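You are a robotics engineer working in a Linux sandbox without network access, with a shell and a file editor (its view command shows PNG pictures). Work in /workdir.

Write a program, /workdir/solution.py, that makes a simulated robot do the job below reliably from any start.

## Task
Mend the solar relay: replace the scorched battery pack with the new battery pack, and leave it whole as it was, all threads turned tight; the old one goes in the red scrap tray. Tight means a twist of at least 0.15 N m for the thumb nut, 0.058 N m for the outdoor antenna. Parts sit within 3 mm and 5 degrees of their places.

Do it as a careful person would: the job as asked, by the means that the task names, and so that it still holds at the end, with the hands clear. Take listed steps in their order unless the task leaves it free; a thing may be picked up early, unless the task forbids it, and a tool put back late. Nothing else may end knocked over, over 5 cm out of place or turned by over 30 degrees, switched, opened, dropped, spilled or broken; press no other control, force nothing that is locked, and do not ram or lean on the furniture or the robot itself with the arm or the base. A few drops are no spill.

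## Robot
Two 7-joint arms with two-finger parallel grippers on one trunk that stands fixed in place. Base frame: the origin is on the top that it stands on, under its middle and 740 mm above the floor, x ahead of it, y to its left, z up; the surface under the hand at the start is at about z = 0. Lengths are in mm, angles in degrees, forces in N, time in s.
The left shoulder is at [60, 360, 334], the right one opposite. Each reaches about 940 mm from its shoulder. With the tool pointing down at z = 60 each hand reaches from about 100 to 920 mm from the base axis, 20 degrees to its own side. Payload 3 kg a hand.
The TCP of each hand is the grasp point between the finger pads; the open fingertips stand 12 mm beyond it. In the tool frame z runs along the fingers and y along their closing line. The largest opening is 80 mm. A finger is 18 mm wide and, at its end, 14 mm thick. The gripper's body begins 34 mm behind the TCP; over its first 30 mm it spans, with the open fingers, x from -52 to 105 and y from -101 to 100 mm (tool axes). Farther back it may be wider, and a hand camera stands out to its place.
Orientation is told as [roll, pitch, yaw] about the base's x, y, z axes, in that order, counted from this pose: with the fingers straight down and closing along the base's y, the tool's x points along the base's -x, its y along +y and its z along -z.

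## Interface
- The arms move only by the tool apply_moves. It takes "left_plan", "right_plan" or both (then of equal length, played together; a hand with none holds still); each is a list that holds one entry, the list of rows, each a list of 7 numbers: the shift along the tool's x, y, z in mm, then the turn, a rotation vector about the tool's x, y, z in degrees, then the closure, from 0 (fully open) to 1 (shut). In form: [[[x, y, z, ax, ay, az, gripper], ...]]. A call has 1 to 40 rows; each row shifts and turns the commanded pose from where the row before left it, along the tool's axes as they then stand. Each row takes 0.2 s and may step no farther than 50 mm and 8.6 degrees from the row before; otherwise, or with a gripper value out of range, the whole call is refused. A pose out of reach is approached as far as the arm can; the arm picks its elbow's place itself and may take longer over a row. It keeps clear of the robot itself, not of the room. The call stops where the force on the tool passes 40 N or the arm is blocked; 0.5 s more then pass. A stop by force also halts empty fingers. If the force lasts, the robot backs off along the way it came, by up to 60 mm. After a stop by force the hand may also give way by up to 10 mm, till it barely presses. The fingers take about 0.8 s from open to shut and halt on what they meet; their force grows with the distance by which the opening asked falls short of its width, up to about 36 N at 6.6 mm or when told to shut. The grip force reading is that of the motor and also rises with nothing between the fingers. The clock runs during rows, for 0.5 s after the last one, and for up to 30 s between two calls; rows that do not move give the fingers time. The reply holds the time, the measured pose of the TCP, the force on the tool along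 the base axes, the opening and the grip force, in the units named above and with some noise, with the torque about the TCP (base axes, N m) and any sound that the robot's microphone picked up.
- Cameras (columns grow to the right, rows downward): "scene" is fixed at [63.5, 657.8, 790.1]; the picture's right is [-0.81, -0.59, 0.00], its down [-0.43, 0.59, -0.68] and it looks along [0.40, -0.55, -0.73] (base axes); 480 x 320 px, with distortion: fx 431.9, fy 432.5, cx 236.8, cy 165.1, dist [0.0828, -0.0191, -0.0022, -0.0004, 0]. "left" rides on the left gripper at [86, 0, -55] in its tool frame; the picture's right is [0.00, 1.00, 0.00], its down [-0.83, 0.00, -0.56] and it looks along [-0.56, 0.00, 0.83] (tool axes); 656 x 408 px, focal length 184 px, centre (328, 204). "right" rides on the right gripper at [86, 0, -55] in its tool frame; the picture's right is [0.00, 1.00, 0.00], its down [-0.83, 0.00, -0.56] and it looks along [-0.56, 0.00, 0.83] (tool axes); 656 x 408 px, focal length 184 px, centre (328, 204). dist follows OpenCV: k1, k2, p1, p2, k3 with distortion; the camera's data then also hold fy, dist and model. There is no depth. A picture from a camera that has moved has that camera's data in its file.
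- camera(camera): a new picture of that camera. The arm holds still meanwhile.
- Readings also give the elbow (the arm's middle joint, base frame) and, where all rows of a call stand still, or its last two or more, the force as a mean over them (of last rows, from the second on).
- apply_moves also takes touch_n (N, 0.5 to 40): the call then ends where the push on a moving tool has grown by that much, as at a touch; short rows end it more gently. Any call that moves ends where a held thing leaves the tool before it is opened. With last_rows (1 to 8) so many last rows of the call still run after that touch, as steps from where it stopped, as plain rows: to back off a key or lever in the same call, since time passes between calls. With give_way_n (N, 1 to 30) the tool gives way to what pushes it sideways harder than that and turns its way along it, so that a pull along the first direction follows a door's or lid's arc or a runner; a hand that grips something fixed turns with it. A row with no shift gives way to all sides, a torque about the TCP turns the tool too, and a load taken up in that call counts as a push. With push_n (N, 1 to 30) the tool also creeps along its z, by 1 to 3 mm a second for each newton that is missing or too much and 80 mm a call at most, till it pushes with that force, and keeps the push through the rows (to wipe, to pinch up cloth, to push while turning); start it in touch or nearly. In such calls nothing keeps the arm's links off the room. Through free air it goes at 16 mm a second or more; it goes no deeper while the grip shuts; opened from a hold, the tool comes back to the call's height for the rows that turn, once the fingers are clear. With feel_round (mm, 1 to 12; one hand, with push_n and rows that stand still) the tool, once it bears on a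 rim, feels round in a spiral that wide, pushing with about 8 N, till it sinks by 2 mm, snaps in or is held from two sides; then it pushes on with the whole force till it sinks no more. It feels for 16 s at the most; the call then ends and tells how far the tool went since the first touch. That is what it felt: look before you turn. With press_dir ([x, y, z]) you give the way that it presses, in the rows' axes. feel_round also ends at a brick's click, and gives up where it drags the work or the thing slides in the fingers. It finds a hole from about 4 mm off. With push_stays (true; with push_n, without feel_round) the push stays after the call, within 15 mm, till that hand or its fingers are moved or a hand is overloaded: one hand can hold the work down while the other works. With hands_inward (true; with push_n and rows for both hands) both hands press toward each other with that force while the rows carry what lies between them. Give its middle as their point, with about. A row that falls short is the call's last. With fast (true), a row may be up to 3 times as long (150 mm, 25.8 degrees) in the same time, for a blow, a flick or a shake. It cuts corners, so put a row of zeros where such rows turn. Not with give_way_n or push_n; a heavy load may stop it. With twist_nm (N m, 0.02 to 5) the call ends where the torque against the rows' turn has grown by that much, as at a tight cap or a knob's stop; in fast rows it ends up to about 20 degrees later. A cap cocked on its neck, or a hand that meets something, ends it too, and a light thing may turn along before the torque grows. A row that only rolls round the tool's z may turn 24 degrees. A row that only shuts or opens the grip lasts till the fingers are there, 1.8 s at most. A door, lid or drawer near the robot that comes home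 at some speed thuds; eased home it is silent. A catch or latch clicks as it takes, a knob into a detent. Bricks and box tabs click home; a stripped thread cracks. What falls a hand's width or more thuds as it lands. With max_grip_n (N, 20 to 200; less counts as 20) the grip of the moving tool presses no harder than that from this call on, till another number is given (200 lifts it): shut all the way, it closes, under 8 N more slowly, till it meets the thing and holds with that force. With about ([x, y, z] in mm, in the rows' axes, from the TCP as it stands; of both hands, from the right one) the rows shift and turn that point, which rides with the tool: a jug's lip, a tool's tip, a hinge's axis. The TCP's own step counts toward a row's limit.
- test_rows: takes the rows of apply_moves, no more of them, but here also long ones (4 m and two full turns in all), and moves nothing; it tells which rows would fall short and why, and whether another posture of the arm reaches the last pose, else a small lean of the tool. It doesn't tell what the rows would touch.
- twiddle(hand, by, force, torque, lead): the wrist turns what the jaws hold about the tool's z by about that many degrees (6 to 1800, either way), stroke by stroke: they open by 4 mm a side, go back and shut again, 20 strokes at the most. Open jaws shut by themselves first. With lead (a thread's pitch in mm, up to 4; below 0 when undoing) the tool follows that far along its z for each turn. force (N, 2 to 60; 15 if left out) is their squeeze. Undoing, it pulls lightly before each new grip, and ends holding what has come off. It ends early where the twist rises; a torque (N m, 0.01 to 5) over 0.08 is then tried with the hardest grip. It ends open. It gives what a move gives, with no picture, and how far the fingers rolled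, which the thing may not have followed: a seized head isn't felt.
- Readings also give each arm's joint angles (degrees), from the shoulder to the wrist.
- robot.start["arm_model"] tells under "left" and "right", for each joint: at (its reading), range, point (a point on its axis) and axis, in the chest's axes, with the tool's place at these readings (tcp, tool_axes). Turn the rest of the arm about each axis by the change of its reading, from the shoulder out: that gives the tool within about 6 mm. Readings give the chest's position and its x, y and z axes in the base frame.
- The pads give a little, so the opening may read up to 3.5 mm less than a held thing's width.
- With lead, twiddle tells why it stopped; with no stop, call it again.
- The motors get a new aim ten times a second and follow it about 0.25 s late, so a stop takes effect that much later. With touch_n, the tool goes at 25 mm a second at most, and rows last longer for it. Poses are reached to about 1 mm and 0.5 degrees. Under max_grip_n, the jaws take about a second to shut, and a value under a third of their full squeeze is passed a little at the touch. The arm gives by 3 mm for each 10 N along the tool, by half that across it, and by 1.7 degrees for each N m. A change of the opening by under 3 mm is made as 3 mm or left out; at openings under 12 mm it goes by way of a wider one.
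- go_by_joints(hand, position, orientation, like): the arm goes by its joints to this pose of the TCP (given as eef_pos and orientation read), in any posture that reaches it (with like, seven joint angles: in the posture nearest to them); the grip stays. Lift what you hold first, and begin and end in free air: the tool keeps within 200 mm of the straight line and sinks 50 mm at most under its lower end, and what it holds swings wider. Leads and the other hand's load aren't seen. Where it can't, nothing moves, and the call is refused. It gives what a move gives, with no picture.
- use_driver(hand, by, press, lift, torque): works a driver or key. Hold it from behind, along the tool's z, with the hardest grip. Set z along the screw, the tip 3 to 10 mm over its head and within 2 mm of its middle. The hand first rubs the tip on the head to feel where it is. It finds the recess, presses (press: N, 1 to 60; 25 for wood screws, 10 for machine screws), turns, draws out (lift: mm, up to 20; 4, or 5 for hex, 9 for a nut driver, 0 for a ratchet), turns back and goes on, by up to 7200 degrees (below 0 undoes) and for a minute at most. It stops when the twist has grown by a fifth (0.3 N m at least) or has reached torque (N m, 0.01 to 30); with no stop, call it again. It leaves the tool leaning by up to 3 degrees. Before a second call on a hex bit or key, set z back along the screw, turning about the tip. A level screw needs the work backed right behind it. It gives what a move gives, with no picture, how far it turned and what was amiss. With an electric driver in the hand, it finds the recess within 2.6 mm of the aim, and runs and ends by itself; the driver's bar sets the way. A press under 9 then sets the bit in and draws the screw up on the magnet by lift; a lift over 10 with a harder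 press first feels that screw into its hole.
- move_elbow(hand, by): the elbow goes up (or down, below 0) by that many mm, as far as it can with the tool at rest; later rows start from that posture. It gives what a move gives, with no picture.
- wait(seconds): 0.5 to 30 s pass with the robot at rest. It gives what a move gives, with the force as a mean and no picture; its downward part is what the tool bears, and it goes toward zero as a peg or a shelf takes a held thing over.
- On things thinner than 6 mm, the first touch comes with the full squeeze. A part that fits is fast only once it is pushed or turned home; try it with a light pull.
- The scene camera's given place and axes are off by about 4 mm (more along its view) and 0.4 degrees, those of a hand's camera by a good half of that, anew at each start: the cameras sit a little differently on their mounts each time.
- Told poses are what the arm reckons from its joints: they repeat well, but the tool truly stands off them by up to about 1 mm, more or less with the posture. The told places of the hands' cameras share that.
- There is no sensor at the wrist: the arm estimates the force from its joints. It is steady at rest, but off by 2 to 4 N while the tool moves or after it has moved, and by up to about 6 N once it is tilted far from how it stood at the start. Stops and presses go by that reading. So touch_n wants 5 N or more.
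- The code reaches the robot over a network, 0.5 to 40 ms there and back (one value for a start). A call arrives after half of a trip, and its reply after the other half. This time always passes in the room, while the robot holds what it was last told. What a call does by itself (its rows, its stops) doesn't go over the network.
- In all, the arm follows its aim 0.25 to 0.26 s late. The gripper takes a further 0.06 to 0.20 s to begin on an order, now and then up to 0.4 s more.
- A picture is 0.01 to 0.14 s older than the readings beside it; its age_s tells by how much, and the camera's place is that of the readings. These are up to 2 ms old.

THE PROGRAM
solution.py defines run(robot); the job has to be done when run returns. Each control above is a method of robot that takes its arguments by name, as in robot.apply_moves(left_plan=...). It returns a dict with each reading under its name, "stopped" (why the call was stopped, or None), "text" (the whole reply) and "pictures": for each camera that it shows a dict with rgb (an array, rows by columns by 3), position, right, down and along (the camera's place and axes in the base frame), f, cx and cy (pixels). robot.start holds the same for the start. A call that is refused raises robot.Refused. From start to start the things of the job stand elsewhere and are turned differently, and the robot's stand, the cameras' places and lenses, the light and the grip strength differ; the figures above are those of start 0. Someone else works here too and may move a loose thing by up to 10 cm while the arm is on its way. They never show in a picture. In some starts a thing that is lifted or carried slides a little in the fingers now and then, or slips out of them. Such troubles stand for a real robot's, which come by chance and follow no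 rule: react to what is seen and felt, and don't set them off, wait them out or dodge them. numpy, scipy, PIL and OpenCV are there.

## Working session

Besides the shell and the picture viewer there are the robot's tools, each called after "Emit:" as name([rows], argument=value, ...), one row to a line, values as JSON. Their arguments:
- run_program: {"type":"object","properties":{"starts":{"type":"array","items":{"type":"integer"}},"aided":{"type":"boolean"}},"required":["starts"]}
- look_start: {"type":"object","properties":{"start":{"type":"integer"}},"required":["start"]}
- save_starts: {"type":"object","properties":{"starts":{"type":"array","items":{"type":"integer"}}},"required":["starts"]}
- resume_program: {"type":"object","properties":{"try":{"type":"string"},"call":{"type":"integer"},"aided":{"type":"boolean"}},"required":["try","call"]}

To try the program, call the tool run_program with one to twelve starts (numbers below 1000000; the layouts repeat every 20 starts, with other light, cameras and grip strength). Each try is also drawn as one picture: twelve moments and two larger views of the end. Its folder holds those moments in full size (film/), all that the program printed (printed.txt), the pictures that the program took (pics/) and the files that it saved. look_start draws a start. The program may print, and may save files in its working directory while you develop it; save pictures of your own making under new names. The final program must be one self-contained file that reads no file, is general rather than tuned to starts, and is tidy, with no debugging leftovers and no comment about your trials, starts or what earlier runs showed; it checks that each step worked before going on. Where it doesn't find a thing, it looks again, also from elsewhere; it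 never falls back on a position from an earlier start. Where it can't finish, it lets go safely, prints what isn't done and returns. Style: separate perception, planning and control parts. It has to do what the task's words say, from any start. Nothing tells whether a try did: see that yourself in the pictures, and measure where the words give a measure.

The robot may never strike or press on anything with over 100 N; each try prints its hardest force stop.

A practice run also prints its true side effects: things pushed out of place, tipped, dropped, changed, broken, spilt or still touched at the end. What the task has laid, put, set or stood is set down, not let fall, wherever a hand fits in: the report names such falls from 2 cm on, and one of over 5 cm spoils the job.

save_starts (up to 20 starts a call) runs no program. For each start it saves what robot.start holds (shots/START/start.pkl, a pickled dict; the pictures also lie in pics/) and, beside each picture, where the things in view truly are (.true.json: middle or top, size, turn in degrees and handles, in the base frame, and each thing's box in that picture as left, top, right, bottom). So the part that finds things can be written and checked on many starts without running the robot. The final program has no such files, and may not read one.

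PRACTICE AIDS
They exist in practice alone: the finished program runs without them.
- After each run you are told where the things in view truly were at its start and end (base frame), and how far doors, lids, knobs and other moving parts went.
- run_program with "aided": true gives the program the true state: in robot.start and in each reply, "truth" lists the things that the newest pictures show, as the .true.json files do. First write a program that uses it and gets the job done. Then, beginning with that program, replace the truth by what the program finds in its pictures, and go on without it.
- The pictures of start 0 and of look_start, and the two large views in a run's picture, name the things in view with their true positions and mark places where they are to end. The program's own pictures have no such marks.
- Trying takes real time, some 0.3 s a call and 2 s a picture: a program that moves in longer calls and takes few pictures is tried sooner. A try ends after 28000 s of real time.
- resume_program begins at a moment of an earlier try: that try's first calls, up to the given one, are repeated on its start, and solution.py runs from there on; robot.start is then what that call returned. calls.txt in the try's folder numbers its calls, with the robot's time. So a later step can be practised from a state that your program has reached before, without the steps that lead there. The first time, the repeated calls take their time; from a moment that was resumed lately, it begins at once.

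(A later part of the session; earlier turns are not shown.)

```bash
cd /workdir && cat src/30_planning.py
```

```text
# =============================================================================
# Planning
# =============================================================================
# A stance is a pose of the tool as (x, y, z, yaw, lean about its x, lean about its y).
# Its yaw is not wrapped: it tells how far the wrist is wound.

WRIST_IN_TOOL = (0, 0, -215)
CEILING = 480
MOST_LEAN = 56


def upright(x, y, z, yaw):
    return np.array([x, y, z, yaw, 0.0, 0.0])


def changed(stance, z=None, yaw=None):
    return np.r_[stance[:2], stance[2] if z is None else z, stance[3] if yaw is None else yaw, stance[4:]]


def backed(stance, distance):
    """The stance drawn back along the tool's axis."""
    return np.r_[tool_pose(stance) @ (0, 0, -distance), stance[3:]]


def lean_of(tool):
    return 180 - tool.tilt


def tool_pose(stance):
    return Pose(turn([0, 0, stance[3]]) @ DOWN @ turn([stance[4], stance[5], 0]), stance[:3])


def stance_of(pose, near_yaw):
    down = -pose.R[2]
    axis = np.cross(down, (0, 0, 1))
    lean = unit(axis) * math.degrees(math.atan2(np.linalg.norm(axis), down[2]))
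    yaw = Pose(pose.R @ turn(lean).T @ DOWN).yaw
    return np.r_[pose.t, near_yaw + wrap(yaw - near_yaw), lean[:2]]


def between(start, goal, step):
    """Stances from start to goal, close enough for one row each."""
    gap = np.asarray(goal) - start
    n = max(1, math.ceil(np.linalg.norm(gap[:3]) / step), math.ceil(np.linalg.norm(gap[3:]) / 8.2))
    return list(np.linspace(start, goal, n + 1)[1:])


class Reach:
    """Where one arm works well with the tool pointing down."""

    NEAR, FAR, CAMERA_NEAR, OTHER_NEAR = 285, 788, 228, 190
    WRIST = (-190, 100)

    def __init__(self, side):
        self.refused = []
        self.sign = 1 if side == "left" else -1
        self.shoulder = np.array([60.0, 360.0 * self.sign])
        self.open_side = (-80 * self.sign, -45 * self.sign)
        self.rest = upright(280, 670 * self.sign, 380, 50 * self.sign)

    def distance(self, place):
        return np.linalg.norm(np.asarray(place)[..., :2] - self.shoulder, axis=-1)

    def bearing(self, place):
        way = np.asarray(place)[..., :2] - self.shoulder
        return np.degrees(np.arctan2(way[..., 1], way[..., 0]))

    def place_at(self, distance, bearing):
        return self.shoulder + distance * np.array([math.cos(math.radians(bearing)), math.sin(math.radians(bearing))])

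    def yaw_at(self, place, wrist):
        return self.bearing(place) + self.sign * wrist

    def wrist(self, stance):
        return self.sign * (stance[3] - self.bearing(stance))

    def stance_for(self, tool):
        """The stance for a pose of the tool, with the wrist wound to lie nearest to the middle of its range."""
        return stance_of(tool, self.yaw_at(tool.t, sum(self.WRIST) / 2))

    def covers(self, place):
        return (self.NEAR < self.distance(place)) & (self.distance(place) < self.FAR)

    def allows(self, stance):
        wrist, camera = tool_pose(stance) @ [WRIST_IN_TOOL, (113, 0, -50)]
        return (self.covers(wrist) and self.distance(camera) >= self.CAMERA_NEAR
                and self.WRIST[0] <= self.wrist(stance) <= self.WRIST[1])

    def ease(self, stance):
        """By how much the wrist keeps off the limits of its reach and off the other arm's shoulder."""
        wrist = tool_pose(stance) @ WRIST_IN_TOOL
        own, other = self.distance(wrist), self.distance(wrist * (1, -1, 1))
        return min(own - self.NEAR, self.FAR - own, other - self.OTHER_NEAR)

    def has_refused(self, stance):
        """Whether the arm has already failed to get to a stance like this one."""
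        return any((np.abs(stance - other) < (20, 20, 60, 35, 15, 15)).all() for other in self.refused)

    def nearest(self, place, margin=90):
        """The place nearest to the given one where the wrist may turn all round."""
        own, other = self.distance(CELLS), self.distance(CELLS * (1, -1))
        places = CELLS[(self.NEAR + margin < own) & (own < self.FAR - margin) & (other > self.OTHER_NEAR + margin)]
        return places[np.linalg.norm(places - place[:2], axis=1).argmin()]


def slab(x0, x1, y0, y1, z):
    x, y = np.meshgrid(*[np.linspace(a, b, math.ceil(abs(b - a) / 9) + 1) for a, b in ((x0, x1), (y0, y1))])
    return np.c_[x.ravel(), y.ravel(), np.full(x.size, z)]


def hand_slabs(opening, least=None):
    """The underside of gripper, camera and fingers as (x0, x1, y0, y1, z), in the tool frame.

    least: the narrowest opening that the fingers pass through, if they move.
    """
    slabs = [(-26, 26, -101, 101, -34), (-33, 33, -101, 101, -48), (-53, -26, -17, 17, -44), (26, 114, -35, 35, -46)]
    inner = (opening if least is None else least) / 2
    return slabs + [(-9, 9, *sorted((side * inner, side * (opening / 2 + outer))), z)
                    for side in (1, -1) for outer, z in ((14, 12), (21, -6), (40, -20))]


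@functools.lru_cache(64)
def hand_points(opening, least=None):
    return np.vstack([slab(*bounds) for bounds in hand_slabs(opening, least)])


def misses(tool, opening, cloud, margin=1.0):
    """Whether the open hand, coming along its axis to a pose, misses all points of a cloud."""
    x, y, z = (tool.inverse() @ cloud).T
    return not any(((z < low + margin) & (x0 - margin < x) & (x < x1 + margin) & (y0 - margin < y) & (y < y1 + margin)).any()
                   for x0, x1, y0, y1, low in hand_slabs(opening)[::-1])


def cloud_of(things):
    """Points on the edges and on the tops of things."""
    surface = np.max([tops(thing) for thing in things], axis=0)
    return np.vstack([np.c_[CELLS[surface > 0], surface[surface > 0]], *[t.pose @ t.model.skin for t in things]])


def footprint(model):
    """Points that cover a model's underside."""
    low, high = model.corners.min(0), model.corners.max(0)
    return slab(low[0], high[0], low[1], high[1], low[2])


WRIST_POINTS = np.vstack([ring(50, -80), ring(63, -130), ring(63, -180), ring(110, -230), ring(110, -300)])


def slack(heights, stance, points):
    """By how much points that ride with the tool clear what is under them."""
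    if math.hypot(*stance[4:]) > 20:
        points = np.vstack([points, WRIST_POINTS])
    points = tool_pose(stance) @ points
    return float((points[:, 2] - cell_values(heights, points)).min())


def swing(reach, start, goal):
    """Stances a third of a row apart that swing round the shoulder from start to goal."""
    ends = np.array([[reach.distance(s), reach.bearing(s), *s[2:]] for s in (start, goal)])
    length = math.hypot(ends[1, 0] - ends[0, 0], ends[:, 0].max() * math.radians(ends[1, 1] - ends[0, 1]))
    rows = max(1, math.ceil(length / 34), math.ceil(np.linalg.norm(goal[3:] - start[3:]) / 8.1))
    return [np.r_[reach.place_at(*row[:2]), row[2:]] for row in np.linspace(*ends, 3 * rows + 1)[1:]]


def route(reach, corners, heights, points, floor):
    """Stances past these corners, no higher than the things below demand and no lower than floor."""
    start, goal = corners[0], corners[-1]
    path = [start, *[stance for a, b in zip(corners, corners[1:]) for stance in swing(reach, a, b)]]
    need = np.array([stance[2] - slack(heights, stance, points) + 10 for stance in path])
    need = np.array([need[max(0, i - 4):i + 5].max() for i in range(0, len(need), 3)])
    need = np.minimum(np.maximum.accumulate(need), np.maximum.accumulate(need[::-1])[::-1])
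    gone = np.arange(len(need)) * 25
    z = np.max([need, np.full(len(need), floor), start[2] - gone, goal[2] - gone[::-1]], axis=0)
    path = [start, *[changed(stance, z=height) for stance, height in zip(path[::3], z)], goal]
    return [stance for a, b in zip(path, path[1:]) if np.abs(b - a).max() > 0.01 for stance in between(a, b, 45)]


def way_out(start, heights, points):
    """Stances that take the hand out of the margin round a tall thing, if it stands within that."""
    def is_clear(stance):
        return stance[2] - slack(heights, stance, points) < CEILING - 10

    if is_clear(start):
        return []
    heights = grown(heights, 4)
    steps = [np.r_[shift, yaw, 0, 0] for radius in (0, 10, 25) for shift in ring(radius, 0, n=8) for yaw in (0, -15, 15)]
    goal = next((start + step for step in sorted(steps, key=np.linalg.norm) if is_clear(start + step)), start)
    return between(start, goal, 10)


def routes(reach, start, goal, heights, points, floor):
    """Ways from start to goal, short and low ones first. The wrist turns on the way or at one place."""
    def wound(place, like):
        return np.r_[place[:2], like[2], reach.yaw_at(place, reach.wrist(like)), like[4:]]

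    out = way_out(start, heights, points)
    start = out[-1] if out else start
    bearing = (reach.bearing(start) + reach.bearing(goal)) / 2
    places = [start, goal, reach.place_at(420, bearing), reach.place_at(600, bearing)]
    plans = [[start, goal], *[[start, wound(place, start), wound(place, goal), goal] for place in places]]
    ways = [out + (route(reach, corners, heights, points, floor) or [goal]) for corners in plans]
    costs = [(max(stance[2] for stance in way), len(way)) for way in ways]
    order = sorted(range(len(ways)), key=lambda i: costs[i][0] / 8 + costs[i][1])
    return [ways[i] for i in order if costs[i][0] < CEILING]


def rests_clear(tool, opening):
    """Whether the hand can stand at a pose over an empty table, with its closing line level."""
    return lean_of(tool) < MOST_LEAN and abs(tool.R[2, 1]) < 0.1 and (tool @ hand_points(opening))[:, 2].min() > 1.5


def is_inside(points, model, margin):
    return any((points @ solid.normals.T < solid.offsets + margin).all(1).any() for solid in model.solids)


class Planner:
    """Chooses how to grip one part and where to put it next, on its way to "relay", "tray" or "table"."""

    COMFORT = 35

    def __init__(self, scene, part, goal, main, helper):
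        self.scene, self.part, self.goal, self.main, self.helper = scene, part, goal, main, helper
        self.takers = [main, helper] if goal == "tray" else [main]
        self.heights = scene.heights(part)
        self.roomy = grown(self.heights, 12)
        self.round_relay = scene.heights(part, *scene.relay())
        self.usual_grips = [grip for grip in part.upright_grips() if not grip.cost]
        self.spots = functools.cache(lambda: self.free_spots(15) + self.free_spots(50))
        self.landing = functools.cache(self.find_landing)
        self.righting_grips = functools.cache(self.find_righting_grips)
        self.goes_direct = functools.cache(lambda reach, grip: bool(self.direct(reach, grip)))

    def stance(self, reach, tool, heights, opening):
        """The stance for a pose of the tool, or None if it is out of reach or not clear."""
        stance = reach.stance_for(tool)
        clear = reach.allows(stance) and slack(heights, stance, hand_points(opening)) > 1.5
        return stance if clear and not reach.has_refused(stance) else None

    def variants(self, pose, in_slot=False):
        """The poses of a round part that are as good as this one."""
        if self.part.model.period:
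            return [pose]
        ends = [pose, flipped(pose)] if self.part.model is SLEEVE and pose.tilt > 45 else [pose]
        return [end @ Pose.flat(0, 0, 0, yaw) for end in ends for yaw in (self.part.yaws if in_slot else ALL_ROUND)]

    # ----- where to put it -----

    def free_spots(self, ease):
        """Poses on bare wood, the best first, that leave room for the hand wherever it has yet to work."""
        scene, part = self.scene, self.part
        free = scene.wood & (self.heights == 0)
        room = cv2.distanceTransform(free.astype(np.uint8), cv2.DIST_L2, 5) * CELL
        loose = [other for other in scene.parts if other is not part and other.where in ("table", "astray")]
        keep_off = [(other.centre, other.opening / 2 + 45) for other in loose]
        if part.model.height > 40:
            sooner = [other for other in loose if scene.parts.index(other) > scene.parts.index(part)]
            keep_off += [(scene.base.pose @ (*stud, 0), 140) for stud in STUDS]
            keep_off += [(other.centre, 140) for other in [scene.tray, *sooner]]
        for place, radius in keep_off:
            room[np.linalg.norm(CELLS - place[:2], axis=-1) < radius - ease] = 0
        places = CELLS[::4, ::4][room[::4, ::4] > 15]
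        places = places[np.any([reach.covers(places) for reach in self.takers], axis=0)]
        cramped = sum(np.maximum(0, 240 - np.linalg.norm(places - fixture.pose.t[:2], axis=1)) for fixture in FIXTURES)
        way = np.linalg.norm(places - scene.base.centre[:2], axis=1) + 2 * cramped
        spots = []
        for yaw in range(0, 360 if part.model.period else 1, 20):
            covered = (Pose.flat(0, 0, 0, yaw) @ footprint(part.model))[:, :2]
            least = cell_values(room, places[:, None] + covered).min(1)
            cost = way + 3 * np.maximum(0, 50 - least)
            cost += 0.7 * abs(wrap(yaw - part.pose.yaw)) * bool(part.model.period)
            spots += [(c, *place, yaw) for c, place in zip(cost[least > 15], places[least > 15])]
        return [Pose.flat(x, y, 0, yaw) for _, x, y, yaw in sorted(spots)]

    def find_landing(self, grip):
        """The pose nearest to upright in which a grip can set the part down on an empty table, and its cost.

        A squat part may be let go a little tipped: it settles by itself.
        """
        part = self.part
        for rank, way in enumerate(part.ways):
            most = min(part.tip, 18) if rank else part.tip
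            for tip in sorted(range(-most, most + 1, 6), key=abs):
                pose = resting(part.model, way @ turn(tip * grip.pose.R[:, 1]))
                if rests_clear(pose @ grip.pose, grip.opening):
                    return pose, 500 * rank + 8 * abs(tip) + lean_of(pose @ grip.pose)
        return None, math.inf

    def direct(self, reach, grip):
        """Pairs of stance and target with which this grip takes the part straight to the relay or the tray."""
        part, scene = self.part, self.scene
        if self.goal == "relay" and reach is self.main and grip.proper:
            options = [(self.stance(reach, target @ grip.pose, self.round_relay, part.opening), target)
                       for target in self.variants(scene.base.pose @ part.slot, True)]
            return [option for option in options if option[0] is not None]
        way = min(part.ways, key=lambda way: lean_of(Pose(way) @ grip.pose))
        if self.goal == "tray" and lean_of(Pose(way) @ grip.pose) < 3:
            options = []
            for lean, x, yaw in itertools.product((0, 14, -14, 24, -24), (0, -20, 20), range(0, 360, 30)):
                lying = resting(part.model, way @ turn(lean * grip.pose.R[:, 1]))
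                target = scene.tray.pose @ Pose.flat(x, 0, TRAY_FLOOR, yaw) @ lying
                stance = self.stance(reach, target @ grip.pose, self.heights, grip.width + 8)
                if stance is not None and reach.ease(stance) > 10:
                    cost = (abs(lean) + abs(x) / 5 + abs(wrap(yaw, 180)) / 8 + abs(reach.wrist(stance) + 45) / 30
                            + max(0, self.COMFORT - reach.ease(stance)))
                    options.append((cost, stance, target))
            return [option[1:] for option in sorted(options, key=lambda option: option[0])[:1]]
        return []

    def leads_on(self, pose):
        """Whether the part, laid at a pose, is easily picked up again and taken to its goal or set more upright."""
        way = self.part.way_of(pose)
        if cell_values(self.heights, pose @ self.part.model.skin).any():
            return False
        for reach in self.takers:
            for stance, grip in self.picks(reach, pose, self.roomy, self.righting_grips(way) if way else self.usual_grips):
                if reach.ease(stance) > self.COMFORT and (way or self.goal == "table" or self.goes_direct(reach, grip)):
                    return True
        return False

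    def find_righting_grips(self, way):
        """The best grips that take the part, lying this way on an empty table, to a way nearer to upright."""
        pose = resting(self.part.model, self.part.ways[way])
        grips = [grip for grip in self.part.leaning_grips() if rests_clear(pose @ grip.pose, grip.opening)
                 and self.landing(grip)[1] < 500 * way and self.is_safe(grip)]
        return sorted(grips, key=lambda grip: grip.cost + self.landing(grip)[1])[:4]

    def aside(self, reach, grip):
        """Pairs of stance and target with which this grip sets the part down at the best spot on the table."""
        lying, _ = self.landing(grip)
        for spot in self.spots() if lying else ():
            if reach.covers(spot.t):
                options = [(self.stance(reach, place @ lying @ grip.pose, self.roomy, grip.opening), place @ lying)
                           for place in self.variants(spot)]
                options = [(stance, target) for stance, target in options
                           if stance is not None and reach.ease(stance) > self.COMFORT]
                if self.part.way_of(lying):
                    options = [option for option in options if self.leads_on(settled(self.part, option[1], 0))]
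                if options and self.leads_on(settled(self.part, options[0][1], 0)):
                    return options
        return []

    def put(self, reach, grip, wrist):
        """Where the held part goes next, as (where, stance, target) with the wrist near an angle; or None."""
        options = self.direct(reach, grip)
        where, options = (self.goal, options) if options else ("table", self.aside(reach, grip))
        return (where, *min(options, key=lambda option: abs(reach.wrist(option[0]) - wrist))) if options else None

    # ----- how to take it -----

    def picks(self, reach, pose, heights, grips, in_slot=False, cloud=None):
        """Pairs of stance and grip that are feasible on the part at a pose."""
        for variant, grip in itertools.product(self.variants(pose, in_slot), grips):
            tool = variant @ grip.pose
            if lean_of(tool) < MOST_LEAN and abs(tool.R[2, 1]) < 0.55 and (cloud is None or misses(tool, grip.opening, cloud)):
                stance = self.stance(reach, tool, heights, grip.opening)
                if stance is not None:
                    yield stance, grip

    def is_safe(self, grip):
        """Whether the hand touches the part with its pads only."""
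        model = self.part.model
        return not grip.cost or ((grip.pose.inverse() @ model.corners)[:, 2].min() > -30
                                 and not is_inside(grip.pose @ hand_points(grip.width + 5), model, 1))

    def pick(self, start):
        """The best (reach, stance, grip) from which the part can be put somewhere useful, or None.

        Where the usual grips have no room to spare, all grips are tried against the exact shapes of the things nearby.
        """
        part, reaches = self.part, [self.main, self.helper]
        if part.where in ("relay", "studs"):
            return self.best_pick([self.main], self.round_relay, self.usual_grips, start, in_slot=True)
        grips = part.upright_grips(part.where == "table")
        choice = self.best_pick(reaches, self.heights, grips, start)
        if choice:
            return choice
        near = [thing for thing in self.scene.things(part, self.scene.leaflet)
                if np.linalg.norm(thing.centre - part.centre) < thing.model.radius + 150]
        return self.best_pick(reaches, self.scene.heights(part, *near), [*grips, *part.leaning_grips()], start,
                              cloud=cloud_of(near) if near else None)

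    def best_pick(self, reaches, heights, grips, start, **circumstances):
        options = []
        for reach in reaches:
            for stance, grip in self.picks(reach, self.part.pose, heights, grips, **circumstances):
                wrist = reach.wrist(stance)
                cost = (grip.cost + 2 * abs(stance[4]) + abs(stance[5]) + 120 * (reach is self.helper)
                        + 0.5 * abs(wrist + 45) + 0.15 * abs(wrist - reach.wrist(start))
                        + (0 if self.goes_direct(reach, grip) else 400 + self.landing(grip)[1])
                        + 30 * max(0, self.COMFORT - 10 - reach.ease(stance)))
                options.append((cost, reach, stance, grip))
        tried = set()
        for cost, reach, stance, grip in sorted(options, key=lambda option: option[0]):
            if cost < math.inf and (reach, grip) not in tried and len(tried) < 12 and self.is_safe(grip):
                tried.add((reach, grip))
                if self.goes_direct(reach, grip) or self.aside(reach, grip):
                    return reach, stance, grip
        return None
```

```bash
cd /workdir && cat src/40_control.py && sed -n 1,240p src/50_job.py
```

```text
# =============================================================================
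# Control
# =============================================================================


class Arm:
    """One arm. It reckons the commanded pose, to which the rows are relative."""

    PRECISION = np.repeat([0.4, math.radians(0.25)], 3)

    def __init__(self, robot, side):
        self.robot, self.side, self.reply = robot, side, robot.start
        self.reach, self.mount = Reach(side), Mount()
        self.opening, self.heard = self.width, ""
        self._take_measured(self.reach.yaw_at(self.read("eef_pos"), self.read("joint angles")[6]))

    def read(self, name):
        return self.reply[f"{self.side}_{name}"]

    @property
    def measured(self):
        R = Rotation.from_euler("xyz", self.read("orientation"), degrees=True).as_matrix()
        return Pose(R @ DOWN, self.read("eef_pos"))

    @property
    def width(self):
        return self.read("grip_width")

    def look(self):
        picture = self.robot.camera(camera=self.side)["pictures"][self.side]
        return View(picture, self.mount, self.measured.t, self.width)

    def _take_measured(self, near_yaw):
        self.commanded, self.certainty = self.measured, np.zeros((6, 6))
        self.stance = stance_of(self.commanded, near_yaw)
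        self._reconcile(0.2)

    def _reconcile(self, weight=1.0):
        """Correct the commanded pose by a reading at rest (recursive least squares for a rigid offset)."""
        measured, commanded = self.measured, self.commanded
        gap = np.r_[measured.t - commanded.t, Rotation.from_matrix(measured.R @ commanded.R.T).as_rotvec()]
        effect = np.eye(6)
        effect[:3, 3:] = np.cross(np.eye(3), commanded.t).T
        effect /= self.PRECISION[:, None]
        kept = 0.85 if np.linalg.norm(gap[:3]) < 2.5 else 0.1
        self.certainty = kept * self.certainty + weight * effect.T @ effect
        offset = np.linalg.solve(self.certainty, weight * effect.T @ (gap / self.PRECISION))
        self.commanded = Pose(turn(np.degrees(offset[3:])), offset[:3]) @ commanded
        self.stance = stance_of(self.commanded, self.stance[3])
        log("   gap", gap[:3], np.degrees(gap[3:])) if weight == 1 else None  # DEV

    def _rows(self, stances):
        """Rows that lead through the stances, and the pose that they end at."""
        rows, pose = [], self.commanded
        for stance in stances:
            step = pose.inverse() @ tool_pose(stance)
            shift, spin = np.round(step.t, 1), np.round(Rotation.from_matrix(step.R).as_rotvec(degrees=True), 2)
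            if abs(spin[2]) > 8.5 and np.linalg.norm(shift[:2]) < 0.5:
                shift[:2] = spin[:2] = 0
            pose = pose @ Pose(turn(spin), shift)
            rows.append([*map(float, shift), *map(float, spin), float(np.clip(1 - self.opening / 80, 0, 1))])
        return rows, pose

    def can_follow(self, stances):
        rows, _ = self._rows(stances[::-math.ceil(len(stances) / 40)][::-1])
        try:
            return "fall short" not in self.robot.test_rows(**{f"{self.side}_plan": [rows]})["text"]
        except self.robot.Refused:
            return False

    def _resume(self, stances):
        """After a stop, take up the commanded pose where the arm has got to."""
        if "row's line" in (self.reply["stopped"] or ""):
            way = unit(stances[-1][:3] - stances[0][:3])
            self.stance = np.r_[stances[0][:3] + way * ((self.measured.t - stances[0][:3]) @ way), stances[-1][3:]]
            self.commanded = tool_pose(self.stance)
        else:
            wound = self.reach.yaw_at(self.measured.t, self.read("joint angles")[6])
            self._take_measured(np.clip(wound, *sorted((stances[0][3], stances[-1][3]))))

    def play(self, stances, **guards):
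        """Pass through the stances, one row each. True if a stop ended the move early."""
        for first in range(0, len(stances), 40):
            part = [self.stance, *stances[first:first + 40]]
            rows, self.commanded = self._rows(part[1:])
            self.stance = np.array(part[-1], float)
            self.reply = self.robot.apply_moves(**{f"{self.side}_plan": [rows]}, **guards)
            self.heard += self.reply["text"].partition("heard:")[2]
            if self.reply["stopped"] or "out of reach" in self.reply["text"]:
                self._resume(part)
                if "left the tool" in self.reply["text"]:
                    raise Lost("a part has slipped out")
                return True
        return False

    def raise_elbow(self):
        """Turning the wrist lets the elbow wander sideways, toward the other arm; bring it back up."""
        way, elbow = unit(self.stance[:2] - self.reach.shoulder), self.read("elbow")[:2] - self.reach.shoulder
        if abs(way[0] * elbow[1] - way[1] * elbow[0]) > 110:
            self.reply = self.robot.move_elbow(hand=self.side, by=200)

    @property
    def swivel(self):
        """How far the upper arm is turned about its length; it drifts while the upper arm stands upright."""
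        return abs(self.read("joint angles")[2])

    def unswivel(self):
        """Go by the joints to the same pose with the upper arm turned back."""
        joints = self.read("joint angles")
        like = [-self.reach.sign * float(self.reach.bearing(self.stance)), 0, 0, joints[3], 0, joints[5],
                float(self.reach.wrist(self.stance))]
        with contextlib.suppress(self.robot.Refused):
            self.reply = self.robot.go_by_joints(hand=self.side, position=self.read("eef_pos"),
                                                 orientation=self.read("orientation"), like=like)
            self._take_measured(self.stance[3])

    def travel(self, stances):
        """Follow a way through free air and come to rest at its end."""
        if self.play([*stances, stances[-1]]):
            self.reach.refused.append(stances[-1])
            raise Blocked("the arm was stopped on its way")
        self._reconcile()

    def move(self, goal, step=40.0):
        self.travel(between(self.stance, goal, step))

    def rise(self, z, step=20.0):
        if z > self.stance[2]:
            self.move(changed(self.stance, z=z), step)

    def feel_down(self, legs, force):
        """Go down by legs of (height, step) till the push grows by `force`. True on a touch."""
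        stances = [self.stance]
        for z, step in legs:
            if z < stances[-1][2]:
                stances += between(stances[-1], changed(self.stance, z=z), step)
        return self.play(stances[1:], touch_n=force)

    def grip(self, opening):
        self.opening = opening
        self.play([self.stance])

    def roll(self, angle, pitch=0.0, step=23.0, **guards):
        """Turn about the tool's axis, clockwise from above, sinking by `pitch` a turn. True if stopped."""
        goal = changed(self.stance, z=self.stance[2] - pitch * angle / 360, yaw=self.stance[3] - angle)
        return self.play(list(np.linspace(self.stance, goal, math.ceil(abs(angle) / step) + 1)[1:]), **guards)

    def turn_about(self, axis, angle):
        """Screw the tool clockwise about an upright axis that need not be its own."""
        start, first = self.stance, Pose.flat(*axis[:2]).inverse() @ tool_pose(self.stance)
        self.play([stance_of(Pose.flat(*axis[:2], -PITCH * a / 360, -a) @ first, start[3] - a)
                   for a in np.linspace(0, angle, math.ceil(abs(angle) / 8) + 1)[1:]])

    def wind(self, angle, sweep, opening, **guards):
        """Turn a threaded part by regripped strokes between two yaws. Returns the angle that a stop left undone."""
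        first, last = sweep[::-1] if angle > 0 else sweep
        while abs(angle) > 1:
            if abs(last - self.stance[3]) < min(abs(angle), 40):
                self.grip(opening)
                self.roll(self.stance[3] - first)
            if self.opening:
                self.grip(0)
            yaw = self.stance[3]
            stopped = self.roll(math.copysign(min(abs(angle), abs(last - yaw)), angle), PITCH, **guards)
            angle -= yaw - self.stance[3]
            if stopped:
                return angle
        return 0

    def twiddle(self, angle, torque):
        """Screw on gently. True if the twist has risen to the torque; the jaws end open."""
        self.reply = self.robot.twiddle(hand=self.side, by=angle, force=15, torque=torque, lead=PITCH)
        self._take_measured(self.stance[3])
        self.opening = self.width
        return "rose to the torque" in self.reply["text"]

    def try_twist(self, angle, opening):
        """Grip, turn on by an angle and let go. Returns by how much the twist on the wrist fell as the jaws opened."""
        self.grip(0)
        self.roll(angle, step=2)
        held = self.read("wrist_torque")[2]
        self.grip(opening)
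        return held - self.read("wrist_torque")[2]


# =============================================================================
# Job
# =============================================================================

LOOKOUTS = [[(400, -120, 340, -55), (400, 0, 340, 0), (400, 150, 340, 80), (330, 0, 340, 190)],
            [(460, 200, 330, 140), (300, 180, 330, 30), (330, -60, 330, -40), (480, -200, 330, 110)]]
SEARCH_PLACES = [(380, 0), (330, 280), (330, -280), (560, 250), (560, -250)]
PROBES = [(0, 0), (0, 0), (-1.2, 0), (1.2, 0), (0, 1), (0, -1), (-2.5, 0), (2.5, 0)]


class Job:
    def __init__(self, robot):
        self.arms = [Arm(robot, "left"), Arm(robot, "right")]
        self.arm = self.main = self.helper = None
        self.scene = Scene()
        self.load = self.grip = None

    # ----- getting about -----

    def go(self, goal, clearance=0.0, then=None):
        """Travel to a stance, or as far above it as the things below demand, if the arm can go on to `then`."""
        if self.arm.swivel > 90 and not self.load:
            self.straighten()
        if not self.try_ways(goal, clearance, then):
            log("   way refused")  # DEV
            self.straighten()
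            if not self.try_ways(goal, clearance, then):
                self.arm.reach.refused.append(goal if then is None else then)
                raise Retry("the arm finds no way")

    def try_ways(self, goal, clearance=0.0, then=None):
        arm, heights = self.arm, self.scene.heights(self.load)
        points = hand_points(round(max(arm.width, arm.opening)), 0)
        floor = max(130, min(arm.stance[2], goal[2]))
        if self.load:
            points = np.vstack([points, self.grip.pose.inverse() @ self.load.model.corners,
                                self.grip.pose.inverse() @ footprint(self.load.model)])
            floor = 28 - (points @ tool_pose(goal).R[2]).min()
        goal = changed(goal, z=goal[2] + max(0, clearance - slack(heights, goal, points)))
        arm.raise_elbow()
        for way in routes(arm.reach, arm.stance, goal, heights, points, floor):
            if arm.can_follow(way + ([] if then is None else between(goal, then, 25))):
                arm.travel(way)
                return True
        return False

    def straighten(self):
        """Bring the arm into its usual posture, in the middle of its reach."""
        arm = self.arm
        place = arm.reach.place_at(500, np.clip(arm.reach.bearing(arm.stance), *sorted(arm.reach.open_side)))
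        if self.try_ways(upright(*place, 200, arm.reach.yaw_at(place, -45)), 70) and arm.swivel > 45:
            arm.unswivel()

    def use(self, arm):
        """Let this arm work and the other rest."""
        if arm is not self.arm:
            self.go(self.arm.reach.rest)
            self.arm.raise_elbow()
            self.arm = arm
        if not arm.mount.known:
            self.calibrate()

    # ----- looking -----

    def look(self):
        if self.load:
            self.load.pose = self.arm.measured @ self.grip.pose.inverse()
        view = self.arm.look()
        snapshot(self, view)  # DEV
        return view

    def look_round(self, place, heights, wrists=(-165, -45, 75)):
        """Pictures of a place from several sides, as far as the arm can take them."""
        reach, views = self.arm.reach, []
        place = reach.nearest(place)
        wrists = sorted(wrists, reverse=bool(reach.wrist(self.arm.stance) > -45))
        for wrist, z in zip(wrists, itertools.cycle(heights)):
            with contextlib.suppress(Retry):
                self.go(upright(*place, z, reach.yaw_at(place, wrist)), 25)
                views.append(self.look())
        return views or [self.look()]

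    def survey(self):
        left, self.arm = self.arms
        for arm in self.arms:
            arm.rise(360, 40)
        left.move(left.reach.rest)
        views = []
        for lookouts in LOOKOUTS:
            for lookout in lookouts:
                self.arm.move(upright(*lookout))
                views.append(self.look())
            if self.scene.survey(views):
                return
        raise Trouble("relay, new pack, tray and leaflet were not all found")

    def calibrate(self):
        """Look at the relay from all sides to learn how the camera sits."""
        for _ in range(3):
            views = self.look_round(self.scene.base.centre, (300, 205), (-180, -90, 0, 90))
            if self.scene.calibrate(views):
                return
            self.arm.mount.error = Pose()
            self.scene.follow(self.scene.base, views, 200)
        raise Trouble("the relay does not look as it should")

    def find(self, thing, near):
        """Look for a thing from several sides, first round a place and then all over the table."""
        scene = self.scene
        for place in [near, *SEARCH_PLACES]:
            views = self.look_round(place, (210,))
            scene.review(views, thing)
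            if thing not in scene.parts or thing.where == "relay":
                if scene.follow(thing, views, 260):
                    return
            elif scene.locate(thing, views, place, 260):
                if scene.locate(thing, self.look_round(thing.centre, (thing.centre[2] + 90,)), thing.centre, 40):
                    return
                thing.where = None
        raise Trouble(f"the {thing.name} is not to be found")

    def see(self, thing, view):
        """Update a thing from a picture; if it has gone from its place, find it and plan anew.

        A close picture shows too little of a large thing to tell where it has gone.
        """
        before = thing.pose
        seen = self.scene.follow(thing, [view])
        shift = before.inverse() @ thing.pose
        moved = np.linalg.norm(shift.t) > 12 or abs(shift.yaw) > 12
        if not seen or (moved and thing in (self.scene.tray, *self.scene.relay())):
            self.find(thing, thing.centre)
        if moved or not seen:
            raise Retry(f"the {thing.name} has been moved")

    # ----- taking -----

    def pick(self, part, stance, grip):
        arm, in_slot = self.arm, part.where in ("relay", "studs")
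        if in_slot and part.turns:
            stance = changed(stance, yaw=self.sweep(part, stance)[0])
        on_part = part.pose.inverse() @ tool_pose(stance)
        arm.opening = grip.opening
        self.go(backed(stance, 45), 15, stance)
        self.see(part, self.look())
        stance = stance_of(part.pose @ on_part, stance[3])
        ready = backed(stance, 45)
        arm.move(ready)
        before = part.pose
        if arm.play(between(ready, stance, 5), touch_n=7) and np.linalg.norm(arm.measured.t - stance[:3]) > 2.5:
            log("   pick blocked", arm.measured.t - stance[:3])  # DEV
            arm.reach.refused.append(stance)
        elif part.where == "astray" or (self.scene.follow(part, [self.look()], 0)
                                        and np.linalg.norm(part.pose.t - before.t) < 2.5):
            arm.grip(0)
            if abs(arm.width - grip.width) < 2.5:
                return self.take_up(part, grip)
            log("   pick missed", arm.width)  # DEV
            arm.grip(grip.opening)
        arm.move(ready, 15)
        if part.where == "astray":
            self.find(part, part.centre)
        raise Retry()

    def take_up(self, part, grip):
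        """Free a gripped part from where it is."""
        arm, where = self.arm, part.where
        if where in ("relay", "studs") and part.turns:
            self.unscrew(part, part.turns if where == "relay" else 0)
        self.load, self.grip, part.where = part, grip, "hand"
        if where in ("relay", "studs"):
            arm.rise(STUD_TOP + part.height + 12, 12)
        elif where == "astray":
            arm.rise(arm.stance[2] + 25, 8)

    def sweep(self, part, stance):
        """The widest span of yaws through which the hand can turn at a stance."""
        reach, planner = self.arm.reach, self.planner(part, "table")
        spans = [[]]
        for yaw in sorted(reach.yaw_at(stance, np.linspace(reach.WRIST[0] + 3, reach.WRIST[1] - 3, 30))):
            if planner.stance(reach, tool_pose(changed(stance, yaw=yaw)), planner.round_relay, part.opening) is None:
                spans.append([])
            else:
                spans[-1].append(yaw)
        span = max(spans, key=len)
        if len(span) < 5:
            raise Trouble(f"there is no room to turn the {part.name}")
        return span[0], span[-1]

    def unscrew(self, part, turns):
        """Turn the gripped part off its thread, and see that the relay stays behind when it is raised."""
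        arm, scene, where = self.arm, self.scene, part.where
        sweep = self.sweep(part, arm.stance)
        yaw = scene.base.pose.yaw
        arm.roll(-25, PITCH, 5)
        if scene.follow(scene.base, [self.look()], 0) and abs(wrap(scene.base.pose.yaw - yaw)) > 15:
            raise Trouble(f"the relay turns along with the {part.name}")
        for angle in [370 * turns + 130] + [360] * (2 + part.turns - turns):
            arm.wind(-angle, sweep, part.opening)
            low = arm.stance
            arm.rise(low[2] + 6, 2)
            part.where = None
            flat = scene.relay_is_flat(self.look())
            part.where = where
            if flat:
                return
            arm.move(low, 2)
        raise Trouble(f"the {part.name} does not come off")

    # ----- putting -----

    def aim(self, part, host, place, yaw):
        """Look how the part is held and where its host is; returns the stance for the part's place on the host."""
        view = self.look()
        if abs(self.arm.width - self.grip.width) > 4:
            raise Lost()
        self.scene.follow_held(part, view)
        grip = self.grip
        self.grip = Grip(part.pose.inverse() @ view.hand.pose, grip.opening, grip.width, grip.proper)
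        log("   in hand", self.grip.pose.inverse().t, stance_of(self.grip.pose, 0)[3:])  # DEV
        if host:
            self.see(host, view)
        return stance_of((host.pose @ place if host else place) @ self.grip.pose, yaw)

    def let_go(self, part, pose, where):
        part.pose, part.where, self.load = pose, where, None
        self.arm.grip(min(80, self.grip.width + 8))

    def lay(self, part, where, stance, target):
        """Set the held part down on the table or in the tray."""
        arm, scene = self.arm, self.scene
        host = scene.tray if where == "tray" else None
        place = host.pose.inverse() @ target if host else target
        self.go(stance, 120 if host else 25, stance)
        top = arm.stance[2]
        for _ in range(2):
            stance = self.aim(part, host, place, stance[3])
            arm.move(changed(stance, z=top))
            touched = arm.feel_down([(stance[2] + 6, 5), (stance[2] - 10, 1.5)], 5)
            log("   touch", touched, arm.measured.t[2] - stance[2])  # DEV
```

```bash
cd /workdir && sed -n 240,480p src/50_job.py
```

```text
            log("   touch", touched, arm.measured.t[2] - stance[2])  # DEV
            if touched and arm.measured.t[2] < stance[2] + 4.5:
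                break
            arm.rise(top)
        else:
            arm.reach.refused.append(stance)
            scene.review(self.look_round(target.t, (210,)), part)
            raise Retry()
        pose = settled(part, tool_pose(stance) @ self.grip.pose.inverse(), TRAY_FLOOR if host else 0)
        self.let_go(part, pose, where if host or pose.tilt < 1 else "astray")
        arm.move(backed(arm.stance, 45), 20)
        self.see(part, self.look())
        scene.settle(part, part.pose)

    def fit(self, part, stance, target):
        """Put the held part into its slot in the relay."""
        arm, scene = self.arm, self.scene
        place = scene.base.pose.inverse() @ target
        over = STUD_TOP + 12 - part.slot.t[2]
        self.go(changed(stance, z=stance[2] + over), 0, stance)
        arm.heard = ""
        for aside in PROBES:
            stance = self.aim(part, scene.base, place, stance[3])
            stance[:2] += tool_pose(stance).R[:2, :2] @ aside
            arm.move(changed(stance, z=stance[2] + over - 6))
            seat = stance[2] + part.turns * PITCH
            entry = stance[2] + (10 if part.model is COVER else over - 12)
            legs = [(entry + 4, 5), (max(entry - 4, seat + 5), 2), (seat + 5, 5), (seat - 6, 1.5)]
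            touched = arm.feel_down(legs, 10 if part is scene.new_pack else 5 if part.turns else 6)
            log("   touch", touched, arm.measured.t[2] - seat, arm.measured.t - stance[:3])  # DEV
            if touched and arm.measured.t[2] < seat + 2.2:
                break
            arm.rise(stance[2] + over, 8)
        else:
            self.grip.proper = False
            raise Retry()
        if part is scene.new_pack and not self.snap_in():
            arm.rise(stance[2] + over, 8)
            raise Retry()
        if part.turns:
            self.screw_on(part)
        self.let_go(part, scene.base.pose @ part.slot, "relay")
        arm.rise(max(STUD_TOP, part.pose.t[2] + part.model.height) + 25, 12)
        self.check_seat(part)

    def snap_in(self):
        """Press the held pack down. True if it is heard to snap home."""
        arm = self.arm
        for force in (22, 9):
            if "snap" not in arm.heard:
                arm.feel_down([(arm.stance[2] - 14, 1)], force)
        log("   snap", arm.heard)  # DEV
        arm.move(changed(arm.stance, z=arm.measured.t[2]), 2)
        return "snap" in arm.heard

    def check_seat(self, part):
        scene = self.scene
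        for views in (lambda: [self.look()], lambda: self.look_round(part.centre, (part.centre[2] + 110,))):
            views = views()
            if scene.follow(scene.base, views) and scene.is_seated(part, views):
                return
        log("NOT SEATED", part.name)  # DEV
        part.where = None
        self.find(part, part.centre)
        raise Retry()

    def centre_on(self, part, turns_left):
        """With open jaws, look where the relay has drifted and get over the part again. Returns the drift in yaw."""
        arm, scene = self.arm, self.scene
        yaw = scene.base.pose.yaw
        arm.grip(part.opening)
        scene.follow(scene.base, [self.look()], 0)
        arm.move(upright(*scene.base.pose @ part.slot @ (0, 0, turns_left * PITCH + part.height), arm.stance[3]), 3)
        return abs(wrap(scene.base.pose.yaw - yaw))

    def screw_on(self, part):
        """Run the part down its thread by long strokes, and tighten it by feel."""
        arm, scene = self.arm, self.scene
        arm.turn_about((scene.base.pose @ part.slot).t, 80)
        self.let_go(part, scene.base.pose @ part.slot, None)
        left = 360 * (part.turns - 0.6) - 80
        while self.centre_on(part, 0.6 + left / 360) < 8 and left > 1:
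            left = arm.wind(left, self.sweep(part, arm.stance), part.opening, twist_nm=0.24)
        self.tighten(part)

    def tighten(self, part):
        """Turn the part till the twist rises, then a little at a time, till the twist that it takes is proved."""
        arm, twists = self.arm, []
        for _ in range(7):
            arm.roll(arm.stance[3] - np.mean(self.sweep(part, arm.stance)))
            if twists or arm.twiddle(700, part.torque + 0.03):
                twists.append(arm.try_twist(11, part.opening))
                log("   twist", part.name, arm.reply["clock"], len(twists), twists[-1])  # DEV
                if np.mean(twists) > part.torque + 0.05 / len(twists):
                    return
                if twists[-1] < 0.3 * part.torque:
                    twists = []
            self.centre_on(part, 0)
        raise Trouble(f"the {part.name} does not get tight")

    # ----- the repair -----

    def planner(self, part, goal):
        return Planner(self.scene, part, goal, self.main.reach, self.helper.reach)

    def choose_arms(self):
        def drawback(arm):
            reach, scene = arm.reach, self.scene
            relay, *others = [reach.distance(thing.centre) for thing in (scene.base, scene.new_pack, scene.tray)]
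            return (max(0, 400 - relay, relay - 680) / 10 + abs(relay - 520) / 500
                    + sum(not reach.NEAR + 15 < distance < reach.FAR - 15 for distance in others))

        self.main, self.helper = sorted(self.arms, key=drawback)

    def make_room(self, part):
        """Move the nearest laid part that can be moved away from one that cannot be gripped."""
        near = [other for other in self.scene.parts if other is not part and other.where in ("table", "astray")]
        for other in sorted(near, key=lambda other: np.linalg.norm(other.centre - part.centre) - other.model.radius):
            if np.linalg.norm(other.centre - part.centre) < 170 and self.planner(other, "table").pick(self.arm.stance):
                return self.bring(other, "table", 6)
        raise Trouble(f"there is no way to grip the {part.name}")

    def advance(self, part, goal):
        """Take the part up or put it down. True once it has been put at its goal."""
        planner = self.planner(part, goal)
        if not self.load:
            choice = planner.pick(self.arm.stance)
            if choice is None:
                self.make_room(part)
                return False
            reach, stance, grip = choice
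            log("  plan pick", part.where, reach is self.main.reach, stance, grip.cost, grip.width)  # DEV
            self.use(self.main if reach is self.main.reach else self.helper)
            self.pick(part, stance, grip)
            return False
        reach = self.arm.reach
        wrist = -45 + 60 * reach.sign if goal == "relay" and part.turns else reach.wrist(self.arm.stance)
        choice = planner.put(reach, self.grip, wrist)
        if choice is None:
            raise Trouble(f"there is no place for the {part.name}")
        where, stance, target = choice
        log("  plan put", where, stance, target.tilt)  # DEV
        if where == "relay":
            self.fit(part, stance, target)
        else:
            self.lay(part, where, stance, target)
        return part.where == goal

    def bring(self, part, goal, moves=24):
        """Get a part to the relay, the tray or a free spot on the table."""
        for arm in self.arms:
            arm.reach.refused = []
        mishap = None
        for _ in range(moves):
            try:
                if mishap:
                    self.recover(part, mishap)
                    mishap = None
                if part.where == goal == "tray" or self.advance(part, goal):
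                    return
            except Retry:
                log("RETRY", part.name)  # DEV
                continue
            except (Lost, Blocked) as exception:
                log(type(exception).__name__.upper(), part.name)  # DEV
                mishap = exception
        raise Trouble(f"the {part.name} could not be moved")

    def recover(self, part, mishap):
        """After a part has slipped out or the arm has run into something, see how things lie."""
        arm, near = self.arm, self.arm.stance[:3]
        if isinstance(mishap, Lost):
            if self.load:
                part.pose = arm.measured @ self.grip.pose.inverse()
            self.load = part.where = None
            arm.grip(part.opening)
        arm.rise(min(near[2] + 60, 260))
        if part.where is None:
            self.find(part, near)
        else:
            self.scene.review(self.look_round(near, (210,)), self.load)

    def mend(self):
        scene = self.scene
        self.survey()
        self.choose_arms()
        self.use(self.main)
        in_the_way = scene.parts[:-2]
        for part in in_the_way:
            self.bring(part, "table")
        self.bring(scene.old_pack, "tray")
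        for part in [scene.new_pack, *reversed(in_the_way)]:
            self.bring(part, "relay")
        self.inspect()

    def inspect(self):
        """Look the closed relay over."""
        scene = self.scene
        views = self.look_round(scene.base.centre, (230,))
        if not scene.follow(scene.base, views):
            raise Trouble("the relay does not look as it should")
        for part in scene.parts:
            if (part.turns or part.model is COVER) and not scene.is_seated(part, views):
                raise Trouble(f"the {part.name} is not in its place")

    def withdraw(self):
        """Set down whatever is held, let go and take the hand away."""
        with contextlib.suppress(Trouble):
            if self.load:
                self.bring(self.load, "table", 4)
        with contextlib.suppress(Trouble):
            if self.load:
                self.arm.feel_down([(13, 4)], 6)
        with contextlib.suppress(Trouble):
            if not self.arm.opening:
                self.load = None
                self.arm.grip(min(80, self.arm.width + 8))
                self.arm.move(backed(self.arm.stance, 30), 15)
            if self.scene.leaflet:
                self.go(self.arm.reach.rest)

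    def undone(self):
        """What is not where it should end."""
        return [f"the {part.name} is not in the {goal}" for part in self.scene.parts
                for goal in ["tray" if part is self.scene.old_pack else "relay"] if part.where != goal]


def run(robot):
    job = Job(robot)
    try:
        job.mend()
        print("The relay is mended.")
    except (Trouble, robot.Refused) as trouble:
        print("Not done:", "; ".join([str(trouble), *job.undone()]))
        log("TROUBLE", str(trouble))  # DEV
    with contextlib.suppress(robot.Refused):
        job.withdraw()
```

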